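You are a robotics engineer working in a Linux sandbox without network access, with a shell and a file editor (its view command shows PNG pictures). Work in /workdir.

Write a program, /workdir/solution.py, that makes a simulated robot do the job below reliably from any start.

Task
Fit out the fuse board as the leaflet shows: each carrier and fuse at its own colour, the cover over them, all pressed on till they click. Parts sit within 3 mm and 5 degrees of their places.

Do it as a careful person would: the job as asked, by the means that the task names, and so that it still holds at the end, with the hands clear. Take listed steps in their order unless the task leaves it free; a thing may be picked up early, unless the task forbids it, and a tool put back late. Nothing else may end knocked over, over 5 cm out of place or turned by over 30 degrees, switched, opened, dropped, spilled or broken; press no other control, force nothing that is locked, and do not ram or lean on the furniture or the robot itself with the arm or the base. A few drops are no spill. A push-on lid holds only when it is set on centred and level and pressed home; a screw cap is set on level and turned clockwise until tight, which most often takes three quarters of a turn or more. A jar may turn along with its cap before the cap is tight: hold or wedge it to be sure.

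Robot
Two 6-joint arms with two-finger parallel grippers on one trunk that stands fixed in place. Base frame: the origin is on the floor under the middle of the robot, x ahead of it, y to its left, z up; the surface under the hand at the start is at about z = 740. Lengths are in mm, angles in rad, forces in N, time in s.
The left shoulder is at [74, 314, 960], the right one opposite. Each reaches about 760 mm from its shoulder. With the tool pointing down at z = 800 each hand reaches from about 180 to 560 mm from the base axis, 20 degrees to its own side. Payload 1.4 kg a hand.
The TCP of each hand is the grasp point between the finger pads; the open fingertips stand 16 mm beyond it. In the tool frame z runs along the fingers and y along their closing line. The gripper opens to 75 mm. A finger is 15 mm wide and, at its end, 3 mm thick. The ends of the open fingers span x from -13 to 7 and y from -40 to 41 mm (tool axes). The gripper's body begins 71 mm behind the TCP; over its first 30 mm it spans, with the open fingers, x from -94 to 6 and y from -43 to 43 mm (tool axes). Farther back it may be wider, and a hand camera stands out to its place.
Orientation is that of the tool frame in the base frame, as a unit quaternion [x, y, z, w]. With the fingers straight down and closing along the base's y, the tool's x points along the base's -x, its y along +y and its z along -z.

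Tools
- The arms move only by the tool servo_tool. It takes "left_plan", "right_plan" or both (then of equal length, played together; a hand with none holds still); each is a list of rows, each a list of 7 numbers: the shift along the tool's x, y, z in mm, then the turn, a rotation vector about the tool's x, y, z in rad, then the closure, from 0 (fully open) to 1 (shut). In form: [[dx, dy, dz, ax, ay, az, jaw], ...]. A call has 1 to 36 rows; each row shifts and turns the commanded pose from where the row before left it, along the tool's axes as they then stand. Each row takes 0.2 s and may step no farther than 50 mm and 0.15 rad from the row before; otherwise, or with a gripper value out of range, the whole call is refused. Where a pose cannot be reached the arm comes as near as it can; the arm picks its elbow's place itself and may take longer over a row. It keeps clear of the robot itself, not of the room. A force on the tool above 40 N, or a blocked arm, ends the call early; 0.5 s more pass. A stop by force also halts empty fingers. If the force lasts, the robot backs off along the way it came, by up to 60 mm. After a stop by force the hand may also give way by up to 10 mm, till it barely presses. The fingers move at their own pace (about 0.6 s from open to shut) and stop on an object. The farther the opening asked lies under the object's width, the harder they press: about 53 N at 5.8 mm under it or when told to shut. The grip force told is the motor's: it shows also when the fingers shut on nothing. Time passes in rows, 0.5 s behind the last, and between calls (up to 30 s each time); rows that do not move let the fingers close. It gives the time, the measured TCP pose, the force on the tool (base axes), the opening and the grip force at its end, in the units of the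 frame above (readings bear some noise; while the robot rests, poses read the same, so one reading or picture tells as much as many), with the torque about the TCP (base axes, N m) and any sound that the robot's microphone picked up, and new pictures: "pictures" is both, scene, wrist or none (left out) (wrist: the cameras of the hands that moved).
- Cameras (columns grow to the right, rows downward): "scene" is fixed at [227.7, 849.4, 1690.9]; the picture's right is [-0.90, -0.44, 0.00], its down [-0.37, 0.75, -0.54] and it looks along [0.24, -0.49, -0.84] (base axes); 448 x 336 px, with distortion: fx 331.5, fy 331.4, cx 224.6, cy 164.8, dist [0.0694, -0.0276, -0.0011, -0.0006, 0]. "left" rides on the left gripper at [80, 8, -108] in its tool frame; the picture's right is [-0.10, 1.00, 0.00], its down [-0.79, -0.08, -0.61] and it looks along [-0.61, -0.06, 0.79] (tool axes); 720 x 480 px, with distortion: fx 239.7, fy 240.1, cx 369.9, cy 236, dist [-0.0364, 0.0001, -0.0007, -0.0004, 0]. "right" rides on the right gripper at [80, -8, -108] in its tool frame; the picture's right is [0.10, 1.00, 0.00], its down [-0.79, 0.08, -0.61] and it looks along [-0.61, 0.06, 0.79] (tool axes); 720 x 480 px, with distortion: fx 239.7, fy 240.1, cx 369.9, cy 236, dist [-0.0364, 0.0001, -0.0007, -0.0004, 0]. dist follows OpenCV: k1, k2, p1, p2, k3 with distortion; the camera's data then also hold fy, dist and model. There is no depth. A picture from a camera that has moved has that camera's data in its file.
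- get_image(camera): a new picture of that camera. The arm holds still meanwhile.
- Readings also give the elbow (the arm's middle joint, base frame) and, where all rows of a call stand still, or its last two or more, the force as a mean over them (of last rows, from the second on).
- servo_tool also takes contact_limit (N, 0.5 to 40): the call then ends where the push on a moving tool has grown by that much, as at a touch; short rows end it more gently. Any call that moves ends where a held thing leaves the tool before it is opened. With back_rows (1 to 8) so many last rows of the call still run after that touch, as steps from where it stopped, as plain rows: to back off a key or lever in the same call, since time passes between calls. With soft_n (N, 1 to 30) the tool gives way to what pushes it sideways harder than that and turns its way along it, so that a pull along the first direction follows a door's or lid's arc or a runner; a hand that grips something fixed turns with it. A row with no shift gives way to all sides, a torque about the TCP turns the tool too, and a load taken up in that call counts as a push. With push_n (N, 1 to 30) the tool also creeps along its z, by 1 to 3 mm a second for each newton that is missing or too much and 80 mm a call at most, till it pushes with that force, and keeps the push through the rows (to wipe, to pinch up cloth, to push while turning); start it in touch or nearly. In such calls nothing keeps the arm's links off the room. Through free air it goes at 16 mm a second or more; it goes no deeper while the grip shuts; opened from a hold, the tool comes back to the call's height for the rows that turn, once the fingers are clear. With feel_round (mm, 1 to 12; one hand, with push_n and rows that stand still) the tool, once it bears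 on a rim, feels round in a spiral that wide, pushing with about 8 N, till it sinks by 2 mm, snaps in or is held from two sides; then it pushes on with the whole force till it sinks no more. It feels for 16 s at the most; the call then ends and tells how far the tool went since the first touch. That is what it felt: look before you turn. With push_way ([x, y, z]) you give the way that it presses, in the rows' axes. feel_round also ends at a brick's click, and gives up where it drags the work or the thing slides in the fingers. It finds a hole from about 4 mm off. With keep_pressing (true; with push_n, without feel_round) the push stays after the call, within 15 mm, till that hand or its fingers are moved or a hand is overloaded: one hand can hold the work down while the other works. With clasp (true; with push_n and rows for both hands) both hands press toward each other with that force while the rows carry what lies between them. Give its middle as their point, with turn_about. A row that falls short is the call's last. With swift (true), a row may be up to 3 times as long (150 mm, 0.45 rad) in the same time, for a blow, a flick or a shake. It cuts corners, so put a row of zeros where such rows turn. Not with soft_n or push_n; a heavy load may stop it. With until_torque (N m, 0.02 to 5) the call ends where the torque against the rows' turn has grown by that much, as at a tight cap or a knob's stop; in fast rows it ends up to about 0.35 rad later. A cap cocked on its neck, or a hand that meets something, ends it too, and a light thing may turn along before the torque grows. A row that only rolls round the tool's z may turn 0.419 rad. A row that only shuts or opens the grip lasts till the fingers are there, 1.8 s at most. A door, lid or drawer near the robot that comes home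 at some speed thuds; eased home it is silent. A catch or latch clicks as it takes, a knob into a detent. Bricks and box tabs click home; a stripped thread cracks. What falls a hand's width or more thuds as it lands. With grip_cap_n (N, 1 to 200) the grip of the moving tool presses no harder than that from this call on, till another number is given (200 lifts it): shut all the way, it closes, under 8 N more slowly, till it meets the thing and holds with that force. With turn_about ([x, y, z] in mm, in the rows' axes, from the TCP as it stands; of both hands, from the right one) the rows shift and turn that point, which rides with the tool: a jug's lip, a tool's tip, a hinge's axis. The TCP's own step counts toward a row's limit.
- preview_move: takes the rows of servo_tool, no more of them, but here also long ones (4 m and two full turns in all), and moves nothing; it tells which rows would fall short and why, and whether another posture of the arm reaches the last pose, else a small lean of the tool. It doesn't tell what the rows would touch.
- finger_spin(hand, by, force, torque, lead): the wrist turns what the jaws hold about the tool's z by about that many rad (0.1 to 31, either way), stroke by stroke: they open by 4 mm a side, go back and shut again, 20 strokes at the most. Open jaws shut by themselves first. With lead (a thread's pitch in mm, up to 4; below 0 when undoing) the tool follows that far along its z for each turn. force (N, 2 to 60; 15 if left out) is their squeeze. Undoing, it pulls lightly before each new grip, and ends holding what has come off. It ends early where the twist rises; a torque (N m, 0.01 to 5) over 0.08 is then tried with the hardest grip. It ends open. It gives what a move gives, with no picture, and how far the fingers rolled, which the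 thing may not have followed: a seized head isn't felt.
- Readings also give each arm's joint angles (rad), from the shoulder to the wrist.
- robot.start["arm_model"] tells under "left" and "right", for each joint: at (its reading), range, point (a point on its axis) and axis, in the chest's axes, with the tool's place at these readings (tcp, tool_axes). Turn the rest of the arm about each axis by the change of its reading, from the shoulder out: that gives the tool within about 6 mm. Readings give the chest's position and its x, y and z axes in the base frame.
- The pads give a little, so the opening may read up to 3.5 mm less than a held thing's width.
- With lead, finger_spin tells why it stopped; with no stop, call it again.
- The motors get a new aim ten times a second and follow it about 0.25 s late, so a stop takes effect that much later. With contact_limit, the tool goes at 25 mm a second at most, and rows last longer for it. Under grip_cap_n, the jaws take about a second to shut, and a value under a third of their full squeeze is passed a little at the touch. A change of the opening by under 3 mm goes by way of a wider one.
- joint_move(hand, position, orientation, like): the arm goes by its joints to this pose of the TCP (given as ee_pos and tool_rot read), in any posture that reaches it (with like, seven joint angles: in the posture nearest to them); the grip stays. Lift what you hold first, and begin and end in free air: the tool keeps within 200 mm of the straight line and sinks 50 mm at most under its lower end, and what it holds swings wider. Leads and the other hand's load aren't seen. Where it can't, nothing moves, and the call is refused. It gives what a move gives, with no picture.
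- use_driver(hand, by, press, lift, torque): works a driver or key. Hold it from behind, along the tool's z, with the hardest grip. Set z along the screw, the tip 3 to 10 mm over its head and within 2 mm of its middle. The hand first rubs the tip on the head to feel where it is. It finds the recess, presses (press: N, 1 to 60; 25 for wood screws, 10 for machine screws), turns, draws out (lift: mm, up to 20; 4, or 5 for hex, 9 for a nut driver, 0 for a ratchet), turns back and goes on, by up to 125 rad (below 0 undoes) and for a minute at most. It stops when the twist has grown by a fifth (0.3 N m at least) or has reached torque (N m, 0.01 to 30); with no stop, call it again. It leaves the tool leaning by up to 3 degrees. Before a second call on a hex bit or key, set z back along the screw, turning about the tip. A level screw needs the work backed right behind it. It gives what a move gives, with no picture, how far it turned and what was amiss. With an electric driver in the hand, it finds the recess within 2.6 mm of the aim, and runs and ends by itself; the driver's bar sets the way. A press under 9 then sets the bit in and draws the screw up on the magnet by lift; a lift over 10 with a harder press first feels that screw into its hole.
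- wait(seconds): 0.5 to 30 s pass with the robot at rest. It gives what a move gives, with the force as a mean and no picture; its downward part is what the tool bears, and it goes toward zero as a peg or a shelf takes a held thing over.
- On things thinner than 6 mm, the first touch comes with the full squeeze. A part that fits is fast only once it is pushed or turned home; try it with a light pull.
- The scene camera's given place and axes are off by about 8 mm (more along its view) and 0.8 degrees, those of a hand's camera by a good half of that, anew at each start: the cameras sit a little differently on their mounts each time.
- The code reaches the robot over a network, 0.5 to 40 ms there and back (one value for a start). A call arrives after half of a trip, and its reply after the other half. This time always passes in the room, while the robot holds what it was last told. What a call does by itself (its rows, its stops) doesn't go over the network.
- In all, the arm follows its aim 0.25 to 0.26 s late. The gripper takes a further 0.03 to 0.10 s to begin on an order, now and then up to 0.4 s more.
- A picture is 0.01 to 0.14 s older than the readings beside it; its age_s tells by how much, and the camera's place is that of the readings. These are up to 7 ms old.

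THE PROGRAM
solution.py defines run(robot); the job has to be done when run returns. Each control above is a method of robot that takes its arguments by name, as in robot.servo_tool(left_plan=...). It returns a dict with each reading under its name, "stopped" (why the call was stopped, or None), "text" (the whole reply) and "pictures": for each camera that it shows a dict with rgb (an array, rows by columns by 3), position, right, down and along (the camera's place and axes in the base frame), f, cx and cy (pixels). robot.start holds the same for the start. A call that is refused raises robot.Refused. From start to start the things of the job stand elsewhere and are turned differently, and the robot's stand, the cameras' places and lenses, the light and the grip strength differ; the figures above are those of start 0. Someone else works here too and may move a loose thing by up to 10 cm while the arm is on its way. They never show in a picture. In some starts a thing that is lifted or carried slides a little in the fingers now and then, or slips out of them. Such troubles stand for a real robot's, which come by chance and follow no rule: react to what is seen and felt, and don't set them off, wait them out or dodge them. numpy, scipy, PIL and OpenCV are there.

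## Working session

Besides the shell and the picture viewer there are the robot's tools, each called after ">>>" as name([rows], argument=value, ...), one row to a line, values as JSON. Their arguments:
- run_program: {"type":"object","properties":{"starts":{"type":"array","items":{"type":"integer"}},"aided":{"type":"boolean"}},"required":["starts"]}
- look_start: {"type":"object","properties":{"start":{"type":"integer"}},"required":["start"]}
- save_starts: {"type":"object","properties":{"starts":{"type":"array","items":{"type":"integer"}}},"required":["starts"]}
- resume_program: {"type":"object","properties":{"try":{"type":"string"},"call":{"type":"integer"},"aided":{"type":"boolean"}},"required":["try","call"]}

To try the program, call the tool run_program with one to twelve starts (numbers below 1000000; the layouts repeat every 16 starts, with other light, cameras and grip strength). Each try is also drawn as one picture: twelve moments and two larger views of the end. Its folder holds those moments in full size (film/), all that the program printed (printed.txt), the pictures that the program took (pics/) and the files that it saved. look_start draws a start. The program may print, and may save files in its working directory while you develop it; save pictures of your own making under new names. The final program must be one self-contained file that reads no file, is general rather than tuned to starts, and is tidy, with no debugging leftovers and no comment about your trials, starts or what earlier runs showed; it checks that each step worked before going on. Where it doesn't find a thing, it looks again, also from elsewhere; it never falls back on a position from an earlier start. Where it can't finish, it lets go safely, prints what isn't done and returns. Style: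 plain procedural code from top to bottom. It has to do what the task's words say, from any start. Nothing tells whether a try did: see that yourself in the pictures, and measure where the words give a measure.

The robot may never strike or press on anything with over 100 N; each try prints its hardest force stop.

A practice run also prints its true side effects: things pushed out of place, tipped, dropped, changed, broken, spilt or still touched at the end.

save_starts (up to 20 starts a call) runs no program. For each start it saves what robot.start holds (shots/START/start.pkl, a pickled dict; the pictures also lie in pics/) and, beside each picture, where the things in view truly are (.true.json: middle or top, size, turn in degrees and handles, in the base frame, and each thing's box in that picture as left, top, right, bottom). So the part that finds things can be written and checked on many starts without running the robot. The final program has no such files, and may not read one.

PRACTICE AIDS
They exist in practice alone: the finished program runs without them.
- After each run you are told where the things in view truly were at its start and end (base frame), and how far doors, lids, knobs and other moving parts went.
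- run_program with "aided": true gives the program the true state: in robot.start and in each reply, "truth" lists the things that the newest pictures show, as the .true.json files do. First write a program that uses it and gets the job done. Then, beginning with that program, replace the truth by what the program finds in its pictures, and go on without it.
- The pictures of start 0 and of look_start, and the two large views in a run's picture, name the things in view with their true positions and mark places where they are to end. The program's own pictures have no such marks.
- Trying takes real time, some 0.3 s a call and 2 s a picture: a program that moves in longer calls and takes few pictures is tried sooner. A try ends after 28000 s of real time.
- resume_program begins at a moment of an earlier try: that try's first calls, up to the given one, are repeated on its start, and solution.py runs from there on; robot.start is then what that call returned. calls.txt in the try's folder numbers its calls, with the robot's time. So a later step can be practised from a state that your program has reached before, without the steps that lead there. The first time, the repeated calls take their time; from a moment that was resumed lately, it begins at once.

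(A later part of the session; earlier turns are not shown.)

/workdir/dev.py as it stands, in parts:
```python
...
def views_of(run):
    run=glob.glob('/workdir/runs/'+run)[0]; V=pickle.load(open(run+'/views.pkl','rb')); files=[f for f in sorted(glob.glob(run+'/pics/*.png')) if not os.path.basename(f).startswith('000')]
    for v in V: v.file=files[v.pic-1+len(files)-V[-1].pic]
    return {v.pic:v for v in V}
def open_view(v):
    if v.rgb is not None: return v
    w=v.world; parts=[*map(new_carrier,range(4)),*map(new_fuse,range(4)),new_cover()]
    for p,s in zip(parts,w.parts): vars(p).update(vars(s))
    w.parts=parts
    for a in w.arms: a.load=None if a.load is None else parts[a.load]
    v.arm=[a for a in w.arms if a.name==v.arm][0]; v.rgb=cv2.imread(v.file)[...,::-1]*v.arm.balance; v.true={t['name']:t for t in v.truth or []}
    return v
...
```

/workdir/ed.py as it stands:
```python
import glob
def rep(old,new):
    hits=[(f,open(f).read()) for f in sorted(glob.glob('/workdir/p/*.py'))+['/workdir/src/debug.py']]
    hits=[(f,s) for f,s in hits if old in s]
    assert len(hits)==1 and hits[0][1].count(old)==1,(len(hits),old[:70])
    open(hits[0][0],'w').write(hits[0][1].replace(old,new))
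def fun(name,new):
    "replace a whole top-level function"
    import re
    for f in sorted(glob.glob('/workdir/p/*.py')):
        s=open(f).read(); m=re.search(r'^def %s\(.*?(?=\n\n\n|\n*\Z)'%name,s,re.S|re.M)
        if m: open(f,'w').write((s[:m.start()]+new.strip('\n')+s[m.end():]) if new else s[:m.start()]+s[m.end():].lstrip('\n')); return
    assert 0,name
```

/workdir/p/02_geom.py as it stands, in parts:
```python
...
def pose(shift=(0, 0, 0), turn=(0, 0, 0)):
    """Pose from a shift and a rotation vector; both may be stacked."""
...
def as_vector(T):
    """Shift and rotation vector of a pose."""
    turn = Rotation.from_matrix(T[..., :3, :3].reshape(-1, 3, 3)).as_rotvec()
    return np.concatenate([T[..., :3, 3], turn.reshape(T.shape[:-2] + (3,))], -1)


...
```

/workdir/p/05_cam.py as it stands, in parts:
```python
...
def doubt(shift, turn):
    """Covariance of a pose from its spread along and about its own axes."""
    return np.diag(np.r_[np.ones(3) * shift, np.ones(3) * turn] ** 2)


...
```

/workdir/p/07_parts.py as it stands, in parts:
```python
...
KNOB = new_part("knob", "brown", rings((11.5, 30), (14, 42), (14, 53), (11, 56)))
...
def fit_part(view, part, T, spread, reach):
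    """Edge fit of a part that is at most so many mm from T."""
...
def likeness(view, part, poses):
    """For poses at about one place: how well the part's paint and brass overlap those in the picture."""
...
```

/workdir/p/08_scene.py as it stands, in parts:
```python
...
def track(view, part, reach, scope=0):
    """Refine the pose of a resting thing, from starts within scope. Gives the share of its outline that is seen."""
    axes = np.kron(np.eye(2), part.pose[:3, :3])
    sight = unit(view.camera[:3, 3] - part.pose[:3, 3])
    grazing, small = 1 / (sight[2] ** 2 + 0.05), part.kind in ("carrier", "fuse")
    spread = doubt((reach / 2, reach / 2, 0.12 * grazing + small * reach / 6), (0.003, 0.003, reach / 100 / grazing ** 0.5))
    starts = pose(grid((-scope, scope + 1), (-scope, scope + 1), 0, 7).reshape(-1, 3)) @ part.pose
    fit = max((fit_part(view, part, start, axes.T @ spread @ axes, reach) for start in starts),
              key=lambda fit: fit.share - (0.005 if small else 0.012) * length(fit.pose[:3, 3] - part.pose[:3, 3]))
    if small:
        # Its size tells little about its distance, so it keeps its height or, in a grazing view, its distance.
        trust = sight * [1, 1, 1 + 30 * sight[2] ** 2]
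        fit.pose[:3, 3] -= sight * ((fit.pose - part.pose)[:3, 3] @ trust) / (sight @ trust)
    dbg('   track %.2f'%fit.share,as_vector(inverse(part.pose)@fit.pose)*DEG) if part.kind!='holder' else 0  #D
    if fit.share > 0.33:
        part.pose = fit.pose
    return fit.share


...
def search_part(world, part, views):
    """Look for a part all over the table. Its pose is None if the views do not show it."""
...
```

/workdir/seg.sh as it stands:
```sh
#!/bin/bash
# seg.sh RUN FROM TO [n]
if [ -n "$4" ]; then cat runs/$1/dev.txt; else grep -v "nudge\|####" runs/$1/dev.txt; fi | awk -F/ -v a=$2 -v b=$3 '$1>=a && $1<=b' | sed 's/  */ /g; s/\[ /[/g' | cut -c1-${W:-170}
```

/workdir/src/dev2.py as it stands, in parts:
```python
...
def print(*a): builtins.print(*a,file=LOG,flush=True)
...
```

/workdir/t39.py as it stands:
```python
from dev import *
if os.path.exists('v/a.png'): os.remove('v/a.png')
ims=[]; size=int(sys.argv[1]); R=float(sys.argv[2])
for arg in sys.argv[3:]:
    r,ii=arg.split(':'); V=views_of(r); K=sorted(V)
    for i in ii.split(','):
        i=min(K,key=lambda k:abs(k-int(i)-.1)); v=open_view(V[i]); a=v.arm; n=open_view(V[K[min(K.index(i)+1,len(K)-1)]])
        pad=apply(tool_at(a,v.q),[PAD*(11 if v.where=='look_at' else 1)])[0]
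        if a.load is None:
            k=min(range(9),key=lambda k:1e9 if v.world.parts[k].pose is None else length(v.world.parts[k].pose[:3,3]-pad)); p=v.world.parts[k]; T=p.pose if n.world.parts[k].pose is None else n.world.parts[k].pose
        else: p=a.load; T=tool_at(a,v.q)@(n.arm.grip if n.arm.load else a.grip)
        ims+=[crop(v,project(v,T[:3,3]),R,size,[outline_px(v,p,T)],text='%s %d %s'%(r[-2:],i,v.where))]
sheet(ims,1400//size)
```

>>> run_program(starts=[176,177,178,195,181,183,184,186,188,189,190,191], aided=true)

```text
start 176: the program ran to its end; ended at 1144 s after 541 calls; force stops 0; side effects: none; picture: runs/060_start176/film.png
truly, at the start (base frame, mm): slate fuse board middle [442.0, 283.0, 758.0], turned 15.0 degrees; green fuse carrier middle [414.0, 485.0, 769.0], turned -101.0 degrees; green fuse middle [354.0, -16.0, 757.0], turned -85.0 degrees; yellow fuse carrier middle [341.0, 657.0, 761.0], turned 56.0 degrees; yellow fuse middle [532.0, -21.0, 747.0], turned 67.0 degrees; red fuse carrier middle [451.0, 423.0, 769.0], turned -92.0 degrees; red fuse middle [342.0, 131.0, 747.0], turned -51.0 degrees; blue fuse carrier middle [496.0, 540.0, 769.0], turned -97.0 degrees; blue fuse middle [359.0, -64.0, 757.0], turned -85.0 degrees; clear fuse cover middle [604.0, -140.0, 783.0], turned -22.0 degrees; fuse holder middle [357.0, -41.0, 747.0], turned -85.0 degrees; carrier holder middle [455.0, 512.0, 751.0], turned -92.0 degrees
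truly, at the end (base frame, mm): slate fuse board middle [442.0, 283.0, 758.0], turned 15.0 degrees; green fuse carrier middle [361.0, 271.0, 784.0], turned -165.0 degrees; green fuse middle [361.0, 271.0, 804.0], turned -165.0 degrees; yellow fuse carrier middle [413.0, 285.0, 784.0], turned 15.0 degrees; yellow fuse middle [413.0, 285.0, 804.0], turned 15.0 degrees; red fuse carrier middle [466.0, 299.0, 784.0], turned -165.0 degrees; red fuse middle [466.0, 298.0, 804.0], turned -165.0 degrees; blue fuse carrier middle [518.0, 314.0, 784.0], turned -165.0 degrees; blue fuse middle [518.0, 314.0, 804.0], turned -165.0 degrees; clear fuse cover middle [440.0, 292.0, 802.0], turned 15.0 degrees; carrier holder middle [455.0, 512.0, 751.0], turned -92.0 degrees
yellow carrier: it slipped out of the fingers; looking again

start 177: the program ran to its end; ended at 1488 s after 721 calls; force stops 0; side effects: none; picture: runs/060_start177/film.png
truly, at the start (base frame, mm): slate fuse board middle [511.0, 257.0, 758.0], turned 26.0 degrees; green fuse carrier middle [481.0, 576.0, 769.0], turned -77.0 degrees; green fuse middle [347.0, 30.0, 747.0], turned -86.0 degrees; yellow fuse carrier middle [635.0, 566.0, 761.0], turned -117.0 degrees; yellow fuse middle [407.0, -113.0, 747.0], turned 95.0 degrees; red fuse carrier middle [562.0, 438.0, 761.0], turned 80.0 degrees; red fuse middle [368.0, 81.0, 747.0], turned 51.0 degrees; blue fuse carrier middle [468.0, 634.0, 769.0], turned -77.0 degrees; blue fuse middle [472.0, 1.0, 757.0], turned -95.0 degrees; clear fuse cover middle [618.0, 14.0, 783.0], turned -79.0 degrees; carrier holder middle [475.0, 605.0, 751.0], turned -77.0 degrees
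truly, at the end (base frame, mm): slate fuse board middle [511.0, 257.0, 758.0], turned 26.0 degrees; green fuse carrier middle [434.0, 230.0, 784.0], turned -154.0 degrees; green fuse middle [434.0, 230.0, 804.0], turned -154.0 degrees; yellow fuse carrier middle [482.0, 254.0, 784.0], turned 26.0 degrees; yellow fuse middle [482.0, 254.0, 804.0], turned 32.0 degrees; red fuse carrier middle [531.0, 278.0, 784.0], turned -154.0 degrees; red fuse middle [531.0, 277.0, 804.0], turned 26.0 degrees; blue fuse carrier middle [579.0, 302.0, 784.0], turned -154.0 degrees; blue fuse middle [579.0, 301.0, 804.0], turned -154.0 degrees; clear fuse cover middle [506.0, 265.0, 802.0], turned -153.0 degrees
red carrier: it slipped out of the fingers; looking again
yellow carrier: the fingers did not close on it squarely; looking again
yellow fuse: it is no longer where it was; looking again

start 178: the program ran to its end; ended at 1046 s after 506 calls; force stops 0; side effects: none; picture: runs/060_start178/film.png
truly, at the start (base frame, mm): slate fuse board middle [560.0, 152.0, 758.0], turned -89.0 degrees; green fuse carrier middle [594.0, 446.0, 769.0], turned -95.0 degrees; green fuse middle [515.0, -105.0, 757.0], turned -90.0 degrees; yellow fuse carrier middle [465.0, 459.0, 761.0], turned 127.0 degrees; yellow fuse middle [427.0, -252.0, 747.0], turned -93.0 degrees; red fuse carrier middle [554.0, 376.0, 769.0], turned -140.0 degrees; red fuse middle [428.0, 87.0, 747.0], turned 42.0 degrees; blue fuse carrier middle [598.0, 506.0, 769.0], turned -95.0 degrees; blue fuse middle [421.0, -191.0, 747.0], turned -81.0 degrees; clear fuse cover middle [644.0, -210.0, 783.0], turned -101.0 degrees; carrier holder middle [596.0, 476.0, 751.0], turned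 -95.0 degrees
truly, at the end (base frame, mm): slate fuse board middle [560.0, 152.0, 758.0], turned -89.0 degrees; green fuse carrier middle [567.0, 233.0, 784.0], turned -89.0 degrees; green fuse middle [566.0, 233.0, 804.0], turned 91.0 degrees; yellow fuse carrier middle [568.0, 179.0, 784.0], turned 91.0 degrees; yellow fuse middle [567.0, 179.0, 804.0], turned 91.0 degrees; red fuse carrier middle [569.0, 125.0, 784.0], turned -89.0 degrees; red fuse middle [568.0, 125.0, 804.0], turned 91.0 degrees; blue fuse carrier middle [570.0, 71.0, 784.0], turned -89.0 degrees; blue fuse middle [571.0, 71.0, 804.0], turned 91.0 degrees; clear fuse cover middle [569.0, 152.0, 802.0], turned -89.0 degrees

start 195: the program ran to its end; ended at 1249 s after 620 calls; force stops 0; side effects: none; picture: runs/060_start195/film.png
truly, at the start (base frame, mm): slate fuse board middle [651.0, 199.0, 758.0], turned 106.0 degrees; green fuse carrier middle [454.0, 439.0, 769.0], turned -104.0 degrees; green fuse middle [449.0, 14.0, 747.0], turned -170.0 degrees; yellow fuse carrier middle [748.0, 580.0, 761.0], turned 105.0 degrees; yellow fuse middle [425.0, -143.0, 747.0], turned -16.0 degrees; red fuse carrier middle [440.0, 380.0, 769.0], turned -104.0 degrees; red fuse middle [444.0, 100.0, 747.0], turned -78.0 degrees; blue fuse carrier middle [666.0, 383.0, 761.0], turned 70.0 degrees; blue fuse middle [515.0, -103.0, 757.0], turned -90.0 degrees; clear fuse cover middle [685.0, -175.0, 783.0], turned 28.0 degrees; carrier holder middle [462.0, 468.0, 751.0], turned -104.0 degrees
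truly, at the end (base frame, mm): slate fuse board middle [651.0, 199.0, 758.0], turned 106.0 degrees; green fuse carrier middle [664.0, 118.0, 784.0], turned -74.0 degrees; green fuse middle [665.0, 118.0, 804.0], turned -74.0 degrees; yellow fuse carrier middle [649.0, 170.0, 784.0], turned -74.0 degrees; yellow fuse middle [648.0, 170.0, 804.0], turned 106.0 degrees; red fuse carrier middle [634.0, 222.0, 784.0], turned -74.0 degrees; red fuse middle [633.0, 222.0, 804.0], turned -74.0 degrees; blue fuse carrier middle [619.0, 274.0, 784.0], turned 106.0 degrees; blue fuse middle [618.0, 274.0, 804.0], turned 106.0 degrees; clear fuse cover middle [642.0, 196.0, 802.0], turned 106.0 degrees; carrier holder middle [462.0, 468.0, 751.0], turned -104.0 degrees

start 181: the program ran to its end; ended at 1288 s after 607 calls; force stops 0; side effects: none; picture: runs/060_start181/film.png
truly, at the start (base frame, mm): slate fuse board middle [552.0, 182.0, 758.0], turned -42.0 degrees; green fuse carrier middle [513.0, 481.0, 769.0], turned -78.0 degrees; green fuse middle [429.0, -100.0, 747.0], turned 179.0 degrees; yellow fuse carrier middle [442.0, 642.0, 753.0], turned 132.0 degrees; yellow fuse middle [382.0, -246.0, 747.0], turned -47.0 degrees; red fuse carrier middle [571.0, 352.0, 761.0], turned -104.0 degrees; red fuse middle [464.0, 5.0, 747.0], turned 94.0 degrees; blue fuse carrier middle [501.0, 540.0, 769.0], turned -78.0 degrees; blue fuse middle [501.0, -160.0, 757.0], turned -97.0 degrees; clear fuse cover middle [692.0, -147.0, 783.0], turned 145.0 degrees; carrier holder middle [507.0, 511.0, 751.0], turned -78.0 degrees
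truly, at the end (base frame, mm): slate fuse board middle [552.0, 182.0, 758.0], turned -42.0 degrees; green fuse carrier middle [497.0, 243.0, 784.0], turned -42.0 degrees; green fuse middle [497.0, 243.0, 804.0], turned 138.0 degrees; yellow fuse carrier middle [538.0, 208.0, 784.0], turned 138.0 degrees; yellow fuse middle [538.0, 207.0, 804.0], turned 138.0 degrees; red fuse carrier middle [578.0, 171.0, 784.0], turned -42.0 degrees; red fuse middle [579.0, 172.0, 804.0], turned 138.0 degrees; blue fuse carrier middle [619.0, 136.0, 784.0], turned 138.0 degrees; blue fuse middle [619.0, 136.0, 804.0], turned 138.0 degrees; clear fuse cover middle [558.0, 189.0, 802.0], turned -42.0 degrees
green fuse: it is no longer where it was; looking again

start 183: the program ran to its end; ended at 1062 s after 484 calls; force stops 0; side effects: none; picture: runs/060_start183/film.png
truly, at the start (base frame, mm): slate fuse board middle [513.0, 183.0, 758.0], turned -66.0 degrees; green fuse carrier middle [572.0, 447.0, 769.0], turned -126.0 degrees; green fuse middle [465.0, -55.0, 757.0], turned -90.0 degrees; yellow fuse carrier middle [570.0, 673.0, 761.0], turned 83.0 degrees; yellow fuse middle [492.0, -240.0, 747.0], turned 169.0 degrees; red fuse carrier middle [537.0, 399.0, 769.0], turned -126.0 degrees; red fuse middle [358.0, 49.0, 747.0], turned 112.0 degrees; blue fuse carrier middle [608.0, 495.0, 769.0], turned -126.0 degrees; blue fuse middle [465.0, -103.0, 757.0], turned -90.0 degrees; clear fuse cover middle [651.0, -110.0, 783.0], turned -6.0 degrees; fuse holder middle [465.0, -80.0, 747.0], turned -90.0 degrees; carrier holder middle [590.0, 471.0, 751.0], turned -126.0 degrees
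truly, at the end (base frame, mm): slate fuse board middle [513.0, 183.0, 758.0], turned -66.0 degrees; green fuse carrier middle [488.0, 261.0, 784.0], turned -66.0 degrees; green fuse middle [488.0, 260.0, 804.0], turned -66.0 degrees; yellow fuse carrier middle [511.0, 211.0, 784.0], turned -66.0 degrees; yellow fuse middle [511.0, 211.0, 804.0], turned -66.0 degrees; red fuse carrier middle [533.0, 162.0, 784.0], turned -66.0 degrees; red fuse middle [533.0, 162.0, 804.0], turned 114.0 degrees; blue fuse carrier middle [555.0, 113.0, 784.0], turned 114.0 degrees; blue fuse middle [555.0, 113.0, 804.0], turned 114.0 degrees; clear fuse cover middle [522.0, 187.0, 802.0], turned 114.0 degrees

start 184: the program ran to its end; ended at 1074 s after 551 calls; force stops 0; side effects: none; picture: runs/060_start184/film.png
truly, at the start (base frame, mm): slate fuse board middle [477.0, 240.0, 758.0], turned -116.0 degrees; green fuse carrier middle [377.0, 486.0, 769.0], turned -97.0 degrees; green fuse middle [365.0, -5.0, 757.0], turned -90.0 degrees; yellow fuse carrier middle [515.0, 559.0, 761.0], turned -76.0 degrees; yellow fuse middle [262.0, -114.0, 747.0], turned 53.0 degrees; red fuse carrier middle [370.0, 426.0, 769.0], turned -97.0 degrees; red fuse middle [270.0, 145.0, 747.0], turned -102.0 degrees; blue fuse carrier middle [385.0, 545.0, 769.0], turned -97.0 degrees; blue fuse middle [275.0, 61.0, 747.0], turned 45.0 degrees; clear fuse cover middle [510.0, -34.0, 783.0], turned -72.0 degrees; fuse holder middle [365.0, -30.0, 747.0], turned -90.0 degrees; carrier holder middle [381.0, 516.0, 751.0], turned -97.0 degrees
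truly, at the end (base frame, mm): slate fuse board middle [477.0, 240.0, 758.0], turned -116.0 degrees; green fuse carrier middle [521.0, 309.0, 784.0], turned -116.0 degrees; green fuse middle [521.0, 309.0, 804.0], turned -116.0 degrees; yellow fuse carrier middle [497.0, 260.0, 784.0], turned -116.0 degrees; yellow fuse middle [497.0, 260.0, 804.0], turned 64.0 degrees; red fuse carrier middle [474.0, 212.0, 784.0], turned -116.0 degrees; red fuse middle [474.0, 212.0, 804.0], turned -116.0 degrees; blue fuse carrier middle [450.0, 163.0, 784.0], turned -116.0 degrees; blue fuse middle [450.0, 163.0, 804.0], turned 64.0 degrees; clear fuse cover middle [486.0, 236.0, 802.0], turned -116.0 degrees; carrier holder middle [381.0, 515.0, 751.0], turned -97.0 degrees
cover: the board is no longer where it was; looking again

start 186: the program ran to its end; ended at 1451 s after 715 calls; force stops 0; side effects: none; picture: runs/060_start186/film.png
truly, at the start (base frame, mm): slate fuse board middle [516.0, 269.0, 758.0], turned -6.0 degrees; green fuse carrier middle [430.0, 493.0, 761.0], turned 2.0 degrees; green fuse middle [437.0, 72.0, 747.0], turned 119.0 degrees; yellow fuse carrier middle [644.0, 755.0, 761.0], turned 63.0 degrees; yellow fuse middle [504.0, -124.0, 747.0], turned 130.0 degrees; red fuse carrier middle [499.0, 474.0, 761.0], turned 86.0 degrees; red fuse middle [436.0, 128.0, 747.0], turned -57.0 degrees; blue fuse carrier middle [637.0, 533.0, 769.0], turned -70.0 degrees; blue fuse middle [420.0, -52.0, 747.0], turned 102.0 degrees; clear fuse cover middle [673.0, 51.0, 783.0], turned 80.0 degrees; fuse holder middle [515.0, 20.0, 747.0], turned -90.0 degrees
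truly, at the end (base frame, mm): slate fuse board middle [516.0, 269.0, 758.0], turned -6.0 degrees; green fuse carrier middle [436.0, 286.0, 784.0], turned 174.0 degrees; green fuse middle [436.0, 287.0, 804.0], turned 174.0 degrees; yellow fuse carrier middle [490.0, 281.0, 784.0], turned 174.0 degrees; yellow fuse middle [490.0, 281.0, 804.0], turned -6.0 degrees; red fuse carrier middle [544.0, 276.0, 784.0], turned 174.0 degrees; red fuse middle [544.0, 276.0, 804.0], turned -6.0 degrees; blue fuse carrier middle [598.0, 269.0, 784.0], turned 174.0 degrees; blue fuse middle [598.0, 269.0, 804.0], turned 174.0 degrees; clear fuse cover middle [517.0, 278.0, 802.0], turned -6.0 degrees

start 188: the program ran to its end; ended at 1004 s after 497 calls; force stops 0; side effects: none; picture: runs/060_start188/film.png
truly, at the start (base frame, mm): slate fuse board middle [519.0, 161.0, 758.0], turned 91.0 degrees; green fuse carrier middle [467.0, 395.0, 769.0], turned -94.0 degrees; green fuse middle [457.0, -141.0, 757.0], turned -101.0 degrees; yellow fuse carrier middle [492.0, 616.0, 761.0], turned 78.0 degrees; yellow fuse middle [353.0, -215.0, 747.0], turned -115.0 degrees; red fuse carrier middle [462.0, 336.0, 769.0], turned -94.0 degrees; red fuse middle [332.0, 46.0, 747.0], turned 73.0 degrees; blue fuse carrier middle [471.0, 455.0, 769.0], turned -94.0 degrees; blue fuse middle [448.0, -188.0, 757.0], turned -101.0 degrees; clear fuse cover middle [628.0, -102.0, 783.0], turned 76.0 degrees; carrier holder middle [469.0, 425.0, 751.0], turned -94.0 degrees
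truly, at the end (base frame, mm): slate fuse board middle [519.0, 161.0, 758.0], turned 91.0 degrees; green fuse carrier middle [511.0, 80.0, 784.0], turned -89.0 degrees; green fuse middle [510.0, 80.0, 804.0], turned 91.0 degrees; yellow fuse carrier middle [510.0, 134.0, 784.0], turned 91.0 degrees; yellow fuse middle [510.0, 134.0, 804.0], turned 91.0 degrees; red fuse carrier middle [509.0, 188.0, 784.0], turned -89.0 degrees; red fuse middle [509.0, 188.0, 804.0], turned 91.0 degrees; blue fuse carrier middle [508.0, 242.0, 784.0], turned -89.0 degrees; blue fuse middle [507.0, 242.0, 804.0], turned 91.0 degrees; clear fuse cover middle [510.0, 161.0, 802.0], turned 91.0 degrees; carrier holder middle [469.0, 425.0, 751.0], turned -94.0 degrees; fuse holder middle [453.0, -163.0, 747.0], turned -101.0 degrees

start 189: the program ran to its end; ended at 1274 s after 608 calls; force stops 0; side effects: none; picture: runs/060_start189/film.png
truly, at the start (base frame, mm): slate fuse board middle [570.0, 157.0, 758.0], turned -168.0 degrees; green fuse carrier middle [477.0, 407.0, 769.0], turned -86.0 degrees; green fuse middle [517.0, -53.0, 757.0], turned -89.0 degrees; yellow fuse carrier middle [619.0, 630.0, 761.0], turned 159.0 degrees; yellow fuse middle [422.0, -109.0, 747.0], turned -123.0 degrees; red fuse carrier middle [481.0, 347.0, 769.0], turned -86.0 degrees; red fuse middle [432.0, 14.0, 747.0], turned -178.0 degrees; blue fuse carrier middle [429.0, 459.0, 768.0], turned 103.0 degrees; blue fuse middle [517.0, -101.0, 757.0], turned -89.0 degrees; clear fuse cover middle [662.0, -169.0, 783.0], turned 66.0 degrees; carrier holder middle [475.0, 437.0, 751.0], turned -86.0 degrees; fuse holder middle [517.0, -77.0, 747.0], turned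 -89.0 degrees
truly, at the end (base frame, mm): slate fuse board middle [570.0, 157.0, 758.0], turned -169.0 degrees; green fuse carrier middle [652.0, 164.0, 784.0], turned -169.0 degrees; green fuse middle [651.0, 165.0, 804.0], turned 11.0 degrees; yellow fuse carrier middle [599.0, 154.0, 784.0], turned 11.0 degrees; yellow fuse middle [599.0, 153.0, 804.0], turned -169.0 degrees; red fuse carrier middle [546.0, 142.0, 784.0], turned -169.0 degrees; red fuse middle [546.0, 143.0, 804.0], turned -169.0 degrees; blue fuse carrier middle [493.0, 132.0, 784.0], turned 11.0 degrees; blue fuse middle [493.0, 133.0, 804.0], turned 12.0 degrees; clear fuse cover middle [572.0, 148.0, 802.0], turned -169.0 degrees; carrier holder middle [475.0, 437.0, 751.0], turned -86.0 degrees

start 190: the program ran to its end; ended at 933 s after 426 calls; force stops 0; side effects: none; picture: runs/060_start190/film.png
truly, at the start (base frame, mm): slate fuse board middle [497.0, 134.0, 758.0], turned 106.0 degrees; green fuse carrier middle [568.0, 426.0, 769.0], turned -85.0 degrees; green fuse middle [427.0, -110.0, 757.0], turned -81.0 degrees; yellow fuse carrier middle [505.0, 625.0, 761.0], turned 64.0 degrees; yellow fuse middle [516.0, -341.0, 747.0], turned 151.0 degrees; red fuse carrier middle [574.0, 366.0, 769.0], turned -85.0 degrees; red fuse middle [420.0, -62.0, 757.0], turned -81.0 degrees; blue fuse carrier middle [343.0, 476.0, 761.0], turned -124.0 degrees; blue fuse middle [305.0, -112.0, 747.0], turned -76.0 degrees; clear fuse cover middle [574.0, -157.0, 783.0], turned -71.0 degrees; fuse holder middle [431.0, -134.0, 747.0], turned -81.0 degrees; carrier holder middle [566.0, 456.0, 751.0], turned -85.0 degrees
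truly, at the end (base frame, mm): slate fuse board middle [497.0, 134.0, 758.0], turned 106.0 degrees; green fuse carrier middle [510.0, 53.0, 784.0], turned -74.0 degrees; green fuse middle [511.0, 53.0, 804.0], turned 106.0 degrees; yellow fuse carrier middle [495.0, 105.0, 784.0], turned 106.0 degrees; yellow fuse middle [496.0, 105.0, 804.0], turned -74.0 degrees; red fuse carrier middle [480.0, 157.0, 784.0], turned -74.0 degrees; red fuse middle [480.0, 157.0, 804.0], turned -74.0 degrees; blue fuse carrier middle [465.0, 209.0, 784.0], turned -74.0 degrees; blue fuse middle [465.0, 209.0, 804.0], turned -74.0 degrees; clear fuse cover middle [488.0, 131.0, 802.0], turned -74.0 degrees

start 191: the program ran to its end; ended at 865 s after 404 calls; force stops 0; side effects: none; picture: runs/060_start191/film.png
truly, at the start (base frame, mm): slate fuse board middle [434.0, 273.0, 758.0], turned -170.0 degrees; green fuse carrier middle [410.0, 490.0, 769.0], turned -84.0 degrees; green fuse middle [302.0, -38.0, 757.0], turned -67.0 degrees; yellow fuse carrier middle [509.0, 601.0, 761.0], turned -4.0 degrees; yellow fuse middle [339.0, -126.0, 757.0], turned -67.0 degrees; red fuse carrier middle [512.0, 431.0, 761.0], turned 159.0 degrees; red fuse middle [478.0, 105.0, 747.0], turned -54.0 degrees; blue fuse carrier middle [404.0, 549.0, 769.0], turned -84.0 degrees; blue fuse middle [321.0, -82.0, 757.0], turned -67.0 degrees; clear fuse cover middle [628.0, -35.0, 783.0], turned 134.0 degrees; fuse holder middle [312.0, -61.0, 747.0], turned -67.0 degrees; carrier holder middle [407.0, 520.0, 751.0], turned -84.0 degrees; leaflet middle [702.0, 330.0, 873.0], turned -93.0 degrees
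truly, at the end (base frame, mm): slate fuse board middle [434.0, 273.0, 758.0], turned -170.0 degrees; green fuse carrier middle [515.0, 276.0, 784.0], turned -170.0 degrees; green fuse middle [515.0, 277.0, 804.0], turned -170.0 degrees; yellow fuse carrier middle [462.0, 268.0, 784.0], turned -170.0 degrees; yellow fuse middle [462.0, 268.0, 804.0], turned 10.0 degrees; red fuse carrier middle [409.0, 258.0, 784.0], turned 10.0 degrees; red fuse middle [409.0, 259.0, 804.0], turned -170.0 degrees; blue fuse carrier middle [356.0, 249.0, 784.0], turned -170.0 degrees; blue fuse middle [356.0, 250.0, 804.0], turned -170.0 degrees; clear fuse cover middle [435.0, 263.0, 802.0], turned -170.0 degrees; carrier holder middle [407.0, 520.0, 751.0], turned -84.0 degrees
```

```bash
cd /workdir; cat > t86.py <<'EOF'
from dev import *
V=views_of('060_start177'); last=None
for k in sorted(V):
    t=[t for t in V[k].truth or [] if t['name']=='yellow fuse']
    if t:
        s=str({a:b for a,b in t[0].items() if a in('centre','yaw','tilt','size')})
        if s!=last: print(k,V[k].call,V[k].where,s)
        last=s
print(t)
EOF
python3 t86.py | tail -32; python3 brief.py '060_start177' | cut -c1-300;  python3 brief.py '060_start184' | cut -c1-300 | tail -4
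```

```text
1 4 look_around {'centre': [407.0, -113.0, 747.0], 'size': [14.0, 51.0, 14.0], 'yaw': 95.0, 'tilt': 0}
170 510 hover_over {'centre': [357.0, -96.0, 747.0], 'size': [14.0, 51.0, 14.0], 'yaw': 96.0, 'tilt': 87}
184 547 pick_up {'centre': [357.0, -97.0, 747.0], 'size': [14.0, 51.0, 14.0], 'yaw': 96.0, 'tilt': 87}
185 549 pick_up {'centre': [357.0, -97.0, 795.0], 'size': [14.0, 51.0, 14.0], 'yaw': 99.0, 'tilt': 87}
186 551 sight_board {'centre': [489.0, 251.0, 840.0], 'size': [14.0, 51.0, 14.0], 'yaw': 17.0, 'tilt': 86}
187 553 sight_board {'centre': [488.0, 252.0, 818.0], 'size': [14.0, 51.0, 14.0], 'yaw': 13.0, 'tilt': 86}
188 560 sight_board {'centre': [486.0, 254.0, 814.0], 'size': [14.0, 51.0, 14.0], 'yaw': 25.0, 'tilt': 87}
189 563 sight_board {'centre': [485.0, 253.0, 814.0], 'size': [14.0, 51.0, 14.0], 'yaw': 20.0, 'tilt': 87}
190 565 sight_board {'centre': [483.0, 253.0, 810.0], 'size': [14.0, 51.0, 14.0], 'yaw': 26.0, 'tilt': 87}
191 567 sight_board {'centre': [485.0, 252.0, 824.0], 'size': [14.0, 51.0, 14.0], 'yaw': 22.0, 'tilt': 87}
192 569 sight_board {'centre': [487.0, 253.0, 822.0], 'size': [14.0, 51.0, 14.0], 'yaw': 14.0, 'tilt': 86}
193 572 sight_board {'centre': [484.0, 253.0, 815.0], 'size': [14.0, 51.0, 14.0], 'yaw': 22.0, 'tilt': 87}
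194 574 sight_board {'centre': [482.0, 254.0, 810.0], 'size': [14.0, 51.0, 14.0], 'yaw': 31.0, 'tilt': 87}
195 581 look_at {'centre': [482.0, 254.0, 804.0], 'size': [14.0, 51.0, 14.0], 'yaw': 34.0, 'tilt': 88}
204 601 sight_board {'centre': [482.0, 254.0, 804.0], 'size': [14.0, 51.0, 14.0], 'yaw': 33.0, 'tilt': 88}
208 612 sight_board {'centre': [482.0, 254.0, 804.0], 'size': [14.0, 51.0, 14.0], 'yaw': 32.0, 'tilt': 88}
[{'name': 'yellow fuse', 'centre': [482.0, 254.0, 804.0], 'size': [14.0, 51.0, 14.0], 'yaw': 32.0, 'tilt': 88, 'foot_top_z': [797.0, 811.0]}]
--- 060_start177
41/20 bca L18: L-1.1(-2.5,-0.6,14) q L-7.7 *
103/40 rca L18: <the held thing left the tool> !!116/45 it slipped out of the fi lg - - - -
140/54 rca L72 w68 relay TUMB T117: lg 81/15 90/13 90/13 90/13
164/60 rca L90 w68 relay T90: S12.5 lg 99/15 90/13 90/13 90/13
189/67 rca L54 w68 relay T89: lg 1/21 0/21 0/21 0/21
220/73 rca L12: L-9.1 *
251/84 yca L48 w68 relay: !!268/88 the fingers did not clos lg 90/13 90/13 90/13 90/13
293/97 yca L42 w68 relay T90: lg 88/13 90/13 90/13 90/13
316/105 yca L54 w68 relay T91: lg 1/21 0/21 0/21 0/21
350/113 yca L12: L-8.8 *
388/129 gca L18: L-8.6 *
420/142 bfu L18: L-0.3(-0.2,-0.6,6) *
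473/156 rfu L12: L0.5(1.2,-0.7,6) *
507/169 yfu L24: !!510/170 it lost
533/179 yfu L12: L1.(0.8,0.1,6) L0.1(-0.5,-0.4,6) *
583/196 gfu L6: L0.6(0,-0,6) *
622/210 cover L42 relay:
651/220 cover L12: L-16.9 * end real 1387 cpu 124
275/101 bfu L0: L0.1(-0,-0,6) *
309/113 cover R12 relay:
334/121 cover L12: g0.44 g0.42 RG RG RG RG RG L24.1(-4.7,9.3,47) RG RG RG RG RG L16.7(1.6,16.9,38) RG RG L13.2(-3.4,8.9,32) !!481/154 the board lost
509/163 cover L18: L-15.9 * end real 1111 cpu 81
```

```bash
cd /workdir; W=150 ./seg.sh 060_start184 334 385 | grep -v REGAIN | head -34; python3 t39.py 460 240 060_start184:121,122,123,124,126,128
```

```text
334/121 == cover [250.8 -30. 30. ] tilt 1 score [0.39] left lean 12 width 28 x 0 cost 0.6 seat roll 0 Q [-1.02, 0.54, 1.74, 0.76, -0.17, -1.07]
337/122 track 0.44 [2.2 1.5 -0.3 0. -0. 0.2]
337/122 track 0.43 [-0.1 -0.8 -0.1 0. -0. 1. ]
340/124 track 0.40 [-0.1 -0.8 -0.3 0. 0. 0.6]
342/124 at grasp [-1. -0.7 -0.9 -0.1 0.1 -0.1] pad [252.2 -28.3 74.4] F [-1.5, 3.2, -1.6] gap 45.9 
343/124 shut pad [252.3 -28.1 74.6] F [-2.0, 3.6, -0.4] gap 28.4 
344/125 grip share 0.44 change [0.5 0.7 0.2 -0. -0.2 0. ]
346/126 SWING 0.34 0.54 [-0.1 -5.6 -1.7 -7.3 -1.8 2.4]
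346/126 grip share 0.42 change [0.5 2.5 -0.8 -0. 0. 0.3]
349/127 off seat [1.4 2.6 71.4 0.3 0.1 -0.3] true [0.6 5.3 74.3] yaw 7 tilt 8 board 197 0.89 [0.5 1.4 0.4]
351/128 SWING 0.45 0.59 [-1.2 -2.2 1.2 -2.3 -0.5 -0.3]
351/128 off seat [-1.9 -0.2 57.1 -1.2 -1. -0.2] true [-1.7 3. 58.3] yaw 7 tilt 8 board 202 0.91 [0.6 1.4 -0.3]
354/130 SWING 0.37 0.54 [0.6 -2.3 0.6 -2.6 -0.6 -1.3]
354/130 off seat [-7.6 19.3 43. 1.9 -0.2 -0.1] true [-4.3 12.9 43.3] yaw 8 tilt 8 board 113 0.92 [-1. 0.2 -0.5]
361/130 CAUGHT 23.85159638737005
363/131 SWING 0.41 0.54 [0. -0.7 -0.4 -0.8 -0.1 -1.9]
363/131 off seat [-5.3 14.9 46.1 3.9 1.4 -2.1] true [-1.6 7.5 46.3] yaw 8 tilt 7 board 108 0.87 [0.4 -0.2 0.5]
370/131 CAUGHT 29.15720163308666
372/132 SWING 0.43 0.51 [-1. 3.7 -0.6 4.8 1.5 -3.6]
372/132 off seat [-6.7 16.9 47.6 8.9 3.4 -3.4] true [-1.6 5.3 48.3] yaw 10 tilt 6 board 113 0.88 [-0. 0.1 0.4]
380/133 SWING 0.32 0.59 [0.3 -1.5 -0.9 -2.3 -0.7 2.2]
380/133 off seat [-6.4 17.7 46.4 6.8 1.8 1.7] true [-1.2 8.8 48.3] yaw 13 tilt 5 board 117 0.89 [0.6 1.3 0.5]
```

View /workdir/v/a.png

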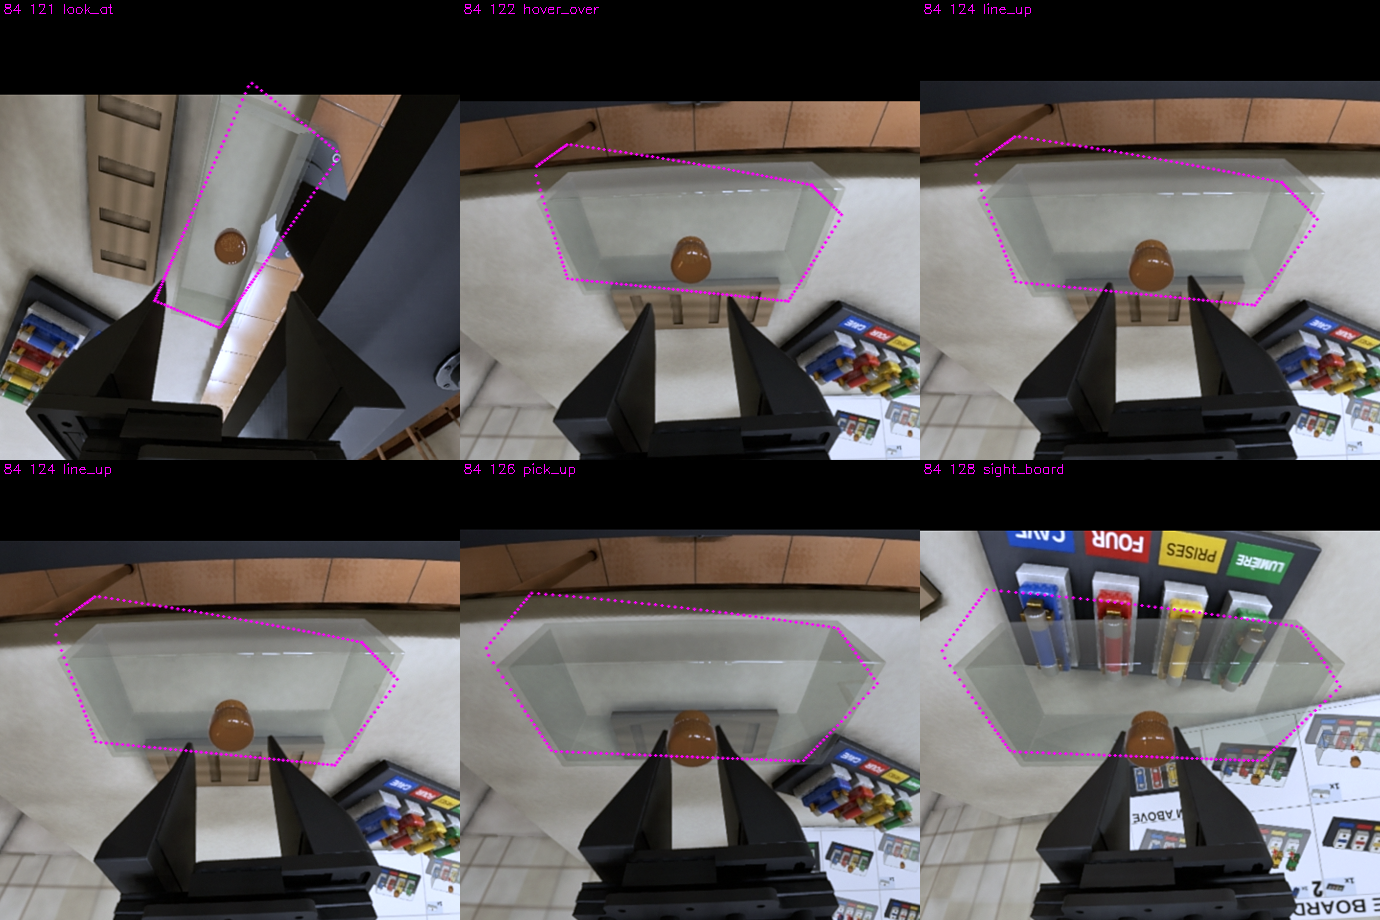

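```bash
cd /workdir; cat > e30.py <<'EOF'
from ed import *
rep('''    if small:
        # Its size''','''    if part.kind == "cover" and fit.share < 0.7:
        turned = [fit_part(view, part, fit.pose @ pose(turn=Z * turn), axes.T @ spread @ axes, reach)
                  for turn in np.arange(0, np.pi, 0.05)]
        fit = max([fit] + [other for other in turned if other.share > fit.share + 0.15], key=lambda fit: fit.share)
    if small:
        # Its size''')
EOF
python3 e30.py; cat > t87.py <<'EOF'
from dev import *
import time
V=views_of('060_start184'); K=sorted(V); v=open_view(V[122]); p=v.world.parts[8]; t0=time.time(); print(track(v,p,6,14),track(v,p,4),time.time()-t0,as_vector(p.pose))
U=[open_view(V[k]) for k in K if 118<=k<=121 and V[k].where=='look_at'][-2:]; w=U[-1].world; search_part(w,w.parts[8],U)
for f in sorted(search_part.fits,key=lambda f:-f.score)[:8]: print(round(f.score,2),f.share,as_vector(f.pose))
for u in U: print(u.pic,likeness(u,KNOB,fit_part(u,p,p.pose,doubt(3,.01),6).pose[None]),fit_part(u,p,p.pose,doubt(3,.01),6).share)
EOF
python3 t87.py; grep -h "== cover" runs/0[56]*/dev.txt | grep -o "score \[[0-9.]*" | cut -d[ -f2 | sort | head -12 | tr '\n' ' '
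```

```text
   track 0.92 [ 2.81 -0.38 -0.25 -0.01 -0.23 11.61]
   track 0.95 [-0.06 -0.01 -0.02 -0.03 -0.14  0.05]
0.9156626506024096 0.9457831325301205 0.9730415344238281 [251.78 -27.37  29.7   -0.    -0.     1.56]
0.39 0.4430379746835443 [250.82 -29.97  30.    -0.01   0.     1.36]
0.39 0.4430379746835443 [250.82 -29.97  30.    -0.01   0.     1.36]
0.35 0.3128834355828221 [250.69 -29.37  30.     0.     0.     1.64]
0.31 0.2822085889570552 [250.31 -29.36  30.     0.     0.01   1.63]
0.3 0.2932330827067669 [252.98 -29.17  30.     0.    -0.     0.81]
0.29 0.29559748427672955 [250.59 -30.43  30.    -0.01   0.     1.12]
0.28 0.32727272727272727 [250.31 -29.4   30.     0.01   0.01   1.85]
0.27 0.3157894736842105 [250.28 -29.47  30.     0.01   0.01   1.  ]
119 [0.9] 0.75
121 [0.85] 0.6285714285714286
0.39 0.52 0.59 0.64 0.65 0.67 0.68 0.76 0.77 0.78 0.78 0.79 
```

```bash
cd /workdir; python3 brief.py '060_start1[789][01235689]' | grep -v "^[0-9/]* [a-z]* [LR][0-9]*\( relay:\|: L[-0-9.(),]* \*\) *$" | cut -c1-260
```

```text
--- 060_start176
108/42 yca L6: <the held thing left the tool> !!121/48 it slipped out of the fi lg - - - -
149/61 yca L-13 PINCH T180: lg 139/22 134/22 123/20 90/13
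174/70 yca L84 w68 relay T90: lg 89/13 90/13 90/13 90/13
196/77 yca L54 w68 relay T90: g0.19 lg 1/21 0/21 0/21 0/21
228/86 yca L12: S3. L-6.4 *
369/135 yfu L30: g0.31 L0.2(1.3,0.2,6) p P L0.1(2.3,-0,6) p P S0.5 L-0.7(0.1,-0.5,6) p *P
499/183 cover L18: L-14.8 * end real 1131 cpu 89
--- 060_start178
249/87 rfu L18: RG RG L0.9(1,-0.2,6) L-0.4(-1,-0.2,6) *
336/113 yfu L18: L0.9(1,-0.2,6) L-0.5(-1,-0.1,6) *
465/160 cover L18: <snap> end real 1104 cpu 67
--- 060_start181
41/20 bca L36 w68: g0.16 L0.7(-2,-2.5,14) q L0.7(-0.6,-2.6,14) q L-7.3 *
129/56 rca L18 relay: lg 1/21 0/21 0/21 0/21
159/65 rca L-24: L-8.2 *
195/77 yca L-78 w68 relay T90: g0.30 lg 90/13 90/13 90/13 90/13
218/85 yca L54 w68 relay T90: g0.46 lg 1/21 0/21 0/21 0/21
431/158 yfu L18: L1.4(2.5,-0,6) L-0.1(0.5,0.8,6) *
483/176 gfu L24: !!486/177 it lost
565/207 cover L18: <snap> end real 1207 cpu 96
--- 060_start183
38/17 bca L36 w68 relay: g0.11 lg 1/21 0/21 0/21 0/21
128/47 yca L42 relay: g0.41 lg 9/21 17/20 67/15 90/13
156/56 yca L-42 w68 relay T90: lg 2/21 0/21 0/21 0/21
448/150 cover L18: L-16.1 * end real 1063 cpu 68
--- 060_start186
39/17 bca L36 relay: lg 1/21 0/21 0/21 0/21
66/24 bca L18 w68: L-1.5(0.4,-3.5,14) q L-7.7 *
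154/56 yca L12 PINCH: g0.23 lg 20/24 90/13 90/13 90/13
184/63 yca L72 w68 relay T90: lg 89/17 90/13 90/13 90/13
205/69 yca L54 w68 relay T90: g0.42 lg 1/21 50/14 50/14 50/14
235/77 yca L54 w68 relay T50: g0.50 lg 1/21 90/13 90/13 90/13
274/88 yca L-42 w68 relay T90: lg 2/21 0/21 0/21 0/21
354/109 gca L84 w68 relay T90: lg 90/13 90/13 90/13 90/13
385/119 gca L54 w68 relay T89: RG lg 1/21 0/21 0/21 0/21
652/207 cover L18: RG L-14.5 * end real 1317 cpu 91
--- 060_start188
263/100 yfu L12: L0.8(1,-0.9,6) L-0.1(1,0.1,6) *
327/121 rfu L12: L0.7(1,0.2,6) L0.1(1,0.2,6) *
401/146 bfu L12: L0.7(0.9,-0.8,7) L-0.1(-0.1,-0.8,7) *
464/169 cover L12: L-16.7 * end real 1066 cpu 67
--- 060_start189
39/18 gca L42 w68: g0.30 L-9.1 *
77/31 yca L48 relay: g0.47 lg 3/21 6/21 19/20 90/13
106/38 yca L-72 w68 relay T90: lg 90/13 90/13 90/13 90/13
132/48 yca L-78 w68 relay T90: lg 90/13 90/13 90/13 90/13
155/55 yca R-42 w68 relay T90: lg 1/21 0/21 0/21 0/21
195/65 yca L-36: RG L-9.8 *
275/92 bca L0 relay TUMB T18: lg 2/21 0/21 0/21 0/21
301/99 bca L12: L-7.8 p *P
384/128 yfu L24: L0.4(-0,0.7,6) L0.1(-0,0.7,6) *
570/192 cover L24: L-18.2 * end real 1231 cpu 72
--- 060_start190
385/137 cover L12: L-15.6 * end real 982 cpu 65
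--- 060_start191
39/18 gca L6: L-3.3(1.8,0.3,9) q *
71/30 yca L18: L2.6(3.4,0.2,14) q L-4.6 p *P
122/48 rca L6: L-3.4(0.9,-0.2,9) q *
159/62 bca L6: L-4.3 p *P
288/106 bfu L0: L-1.5(-1.6,-0.6,6) L-0.6(-0.4,0.2,5) *
353/126 cover L18: RG L-14.6 * end real 946 cpu 56
--- 060_start195
39/18 gca L48: L1.4(3.8,-0.6,14) q L-7.5 *
97/38 yca L4 PINCH: g0.17 lg 7/22 90/13 90/13 90/13
133/46 yca L-42 w68 relay T90: g0.51 lg 1/21 0/21 0/21 0/21
157/53 yca L42: L1.6(3.7,-0.5,14) q L-7.6 *
212/74 rca L36: L1.7(2.7,-0.1,14) q L-8.1 *
261/91 bca L36: g0.45 g0.45 L1.8(2,-1.9,14) q L-6.9 p <t hand): the arm was blocked> P lg 1/44 1/44 1/44 1/44
321/112 gfu L36: g0.43 L0.2(3.8,-0.6,5) p <t hand): the arm was blocked> P S-0.5 L1.1(-1.3,-0.2,6) L0.6(-0.3,-0.4,6) *
390/137 yfu L30: L0.9(0.5,-0.6,6) L-0.3(-0.4,-0.3,6) *
428/152 rfu L24: L1.(0.2,-1.4,6) L0.2(-0.5,-0.2,7) *
494/175 bfu L24: L1.(0.6,0.6,7) L0.4(-1.5,0.2,7) *
569/200 cover L36: L15.4(3,5.5,34) <snap> end real 1232 cpu 85
```

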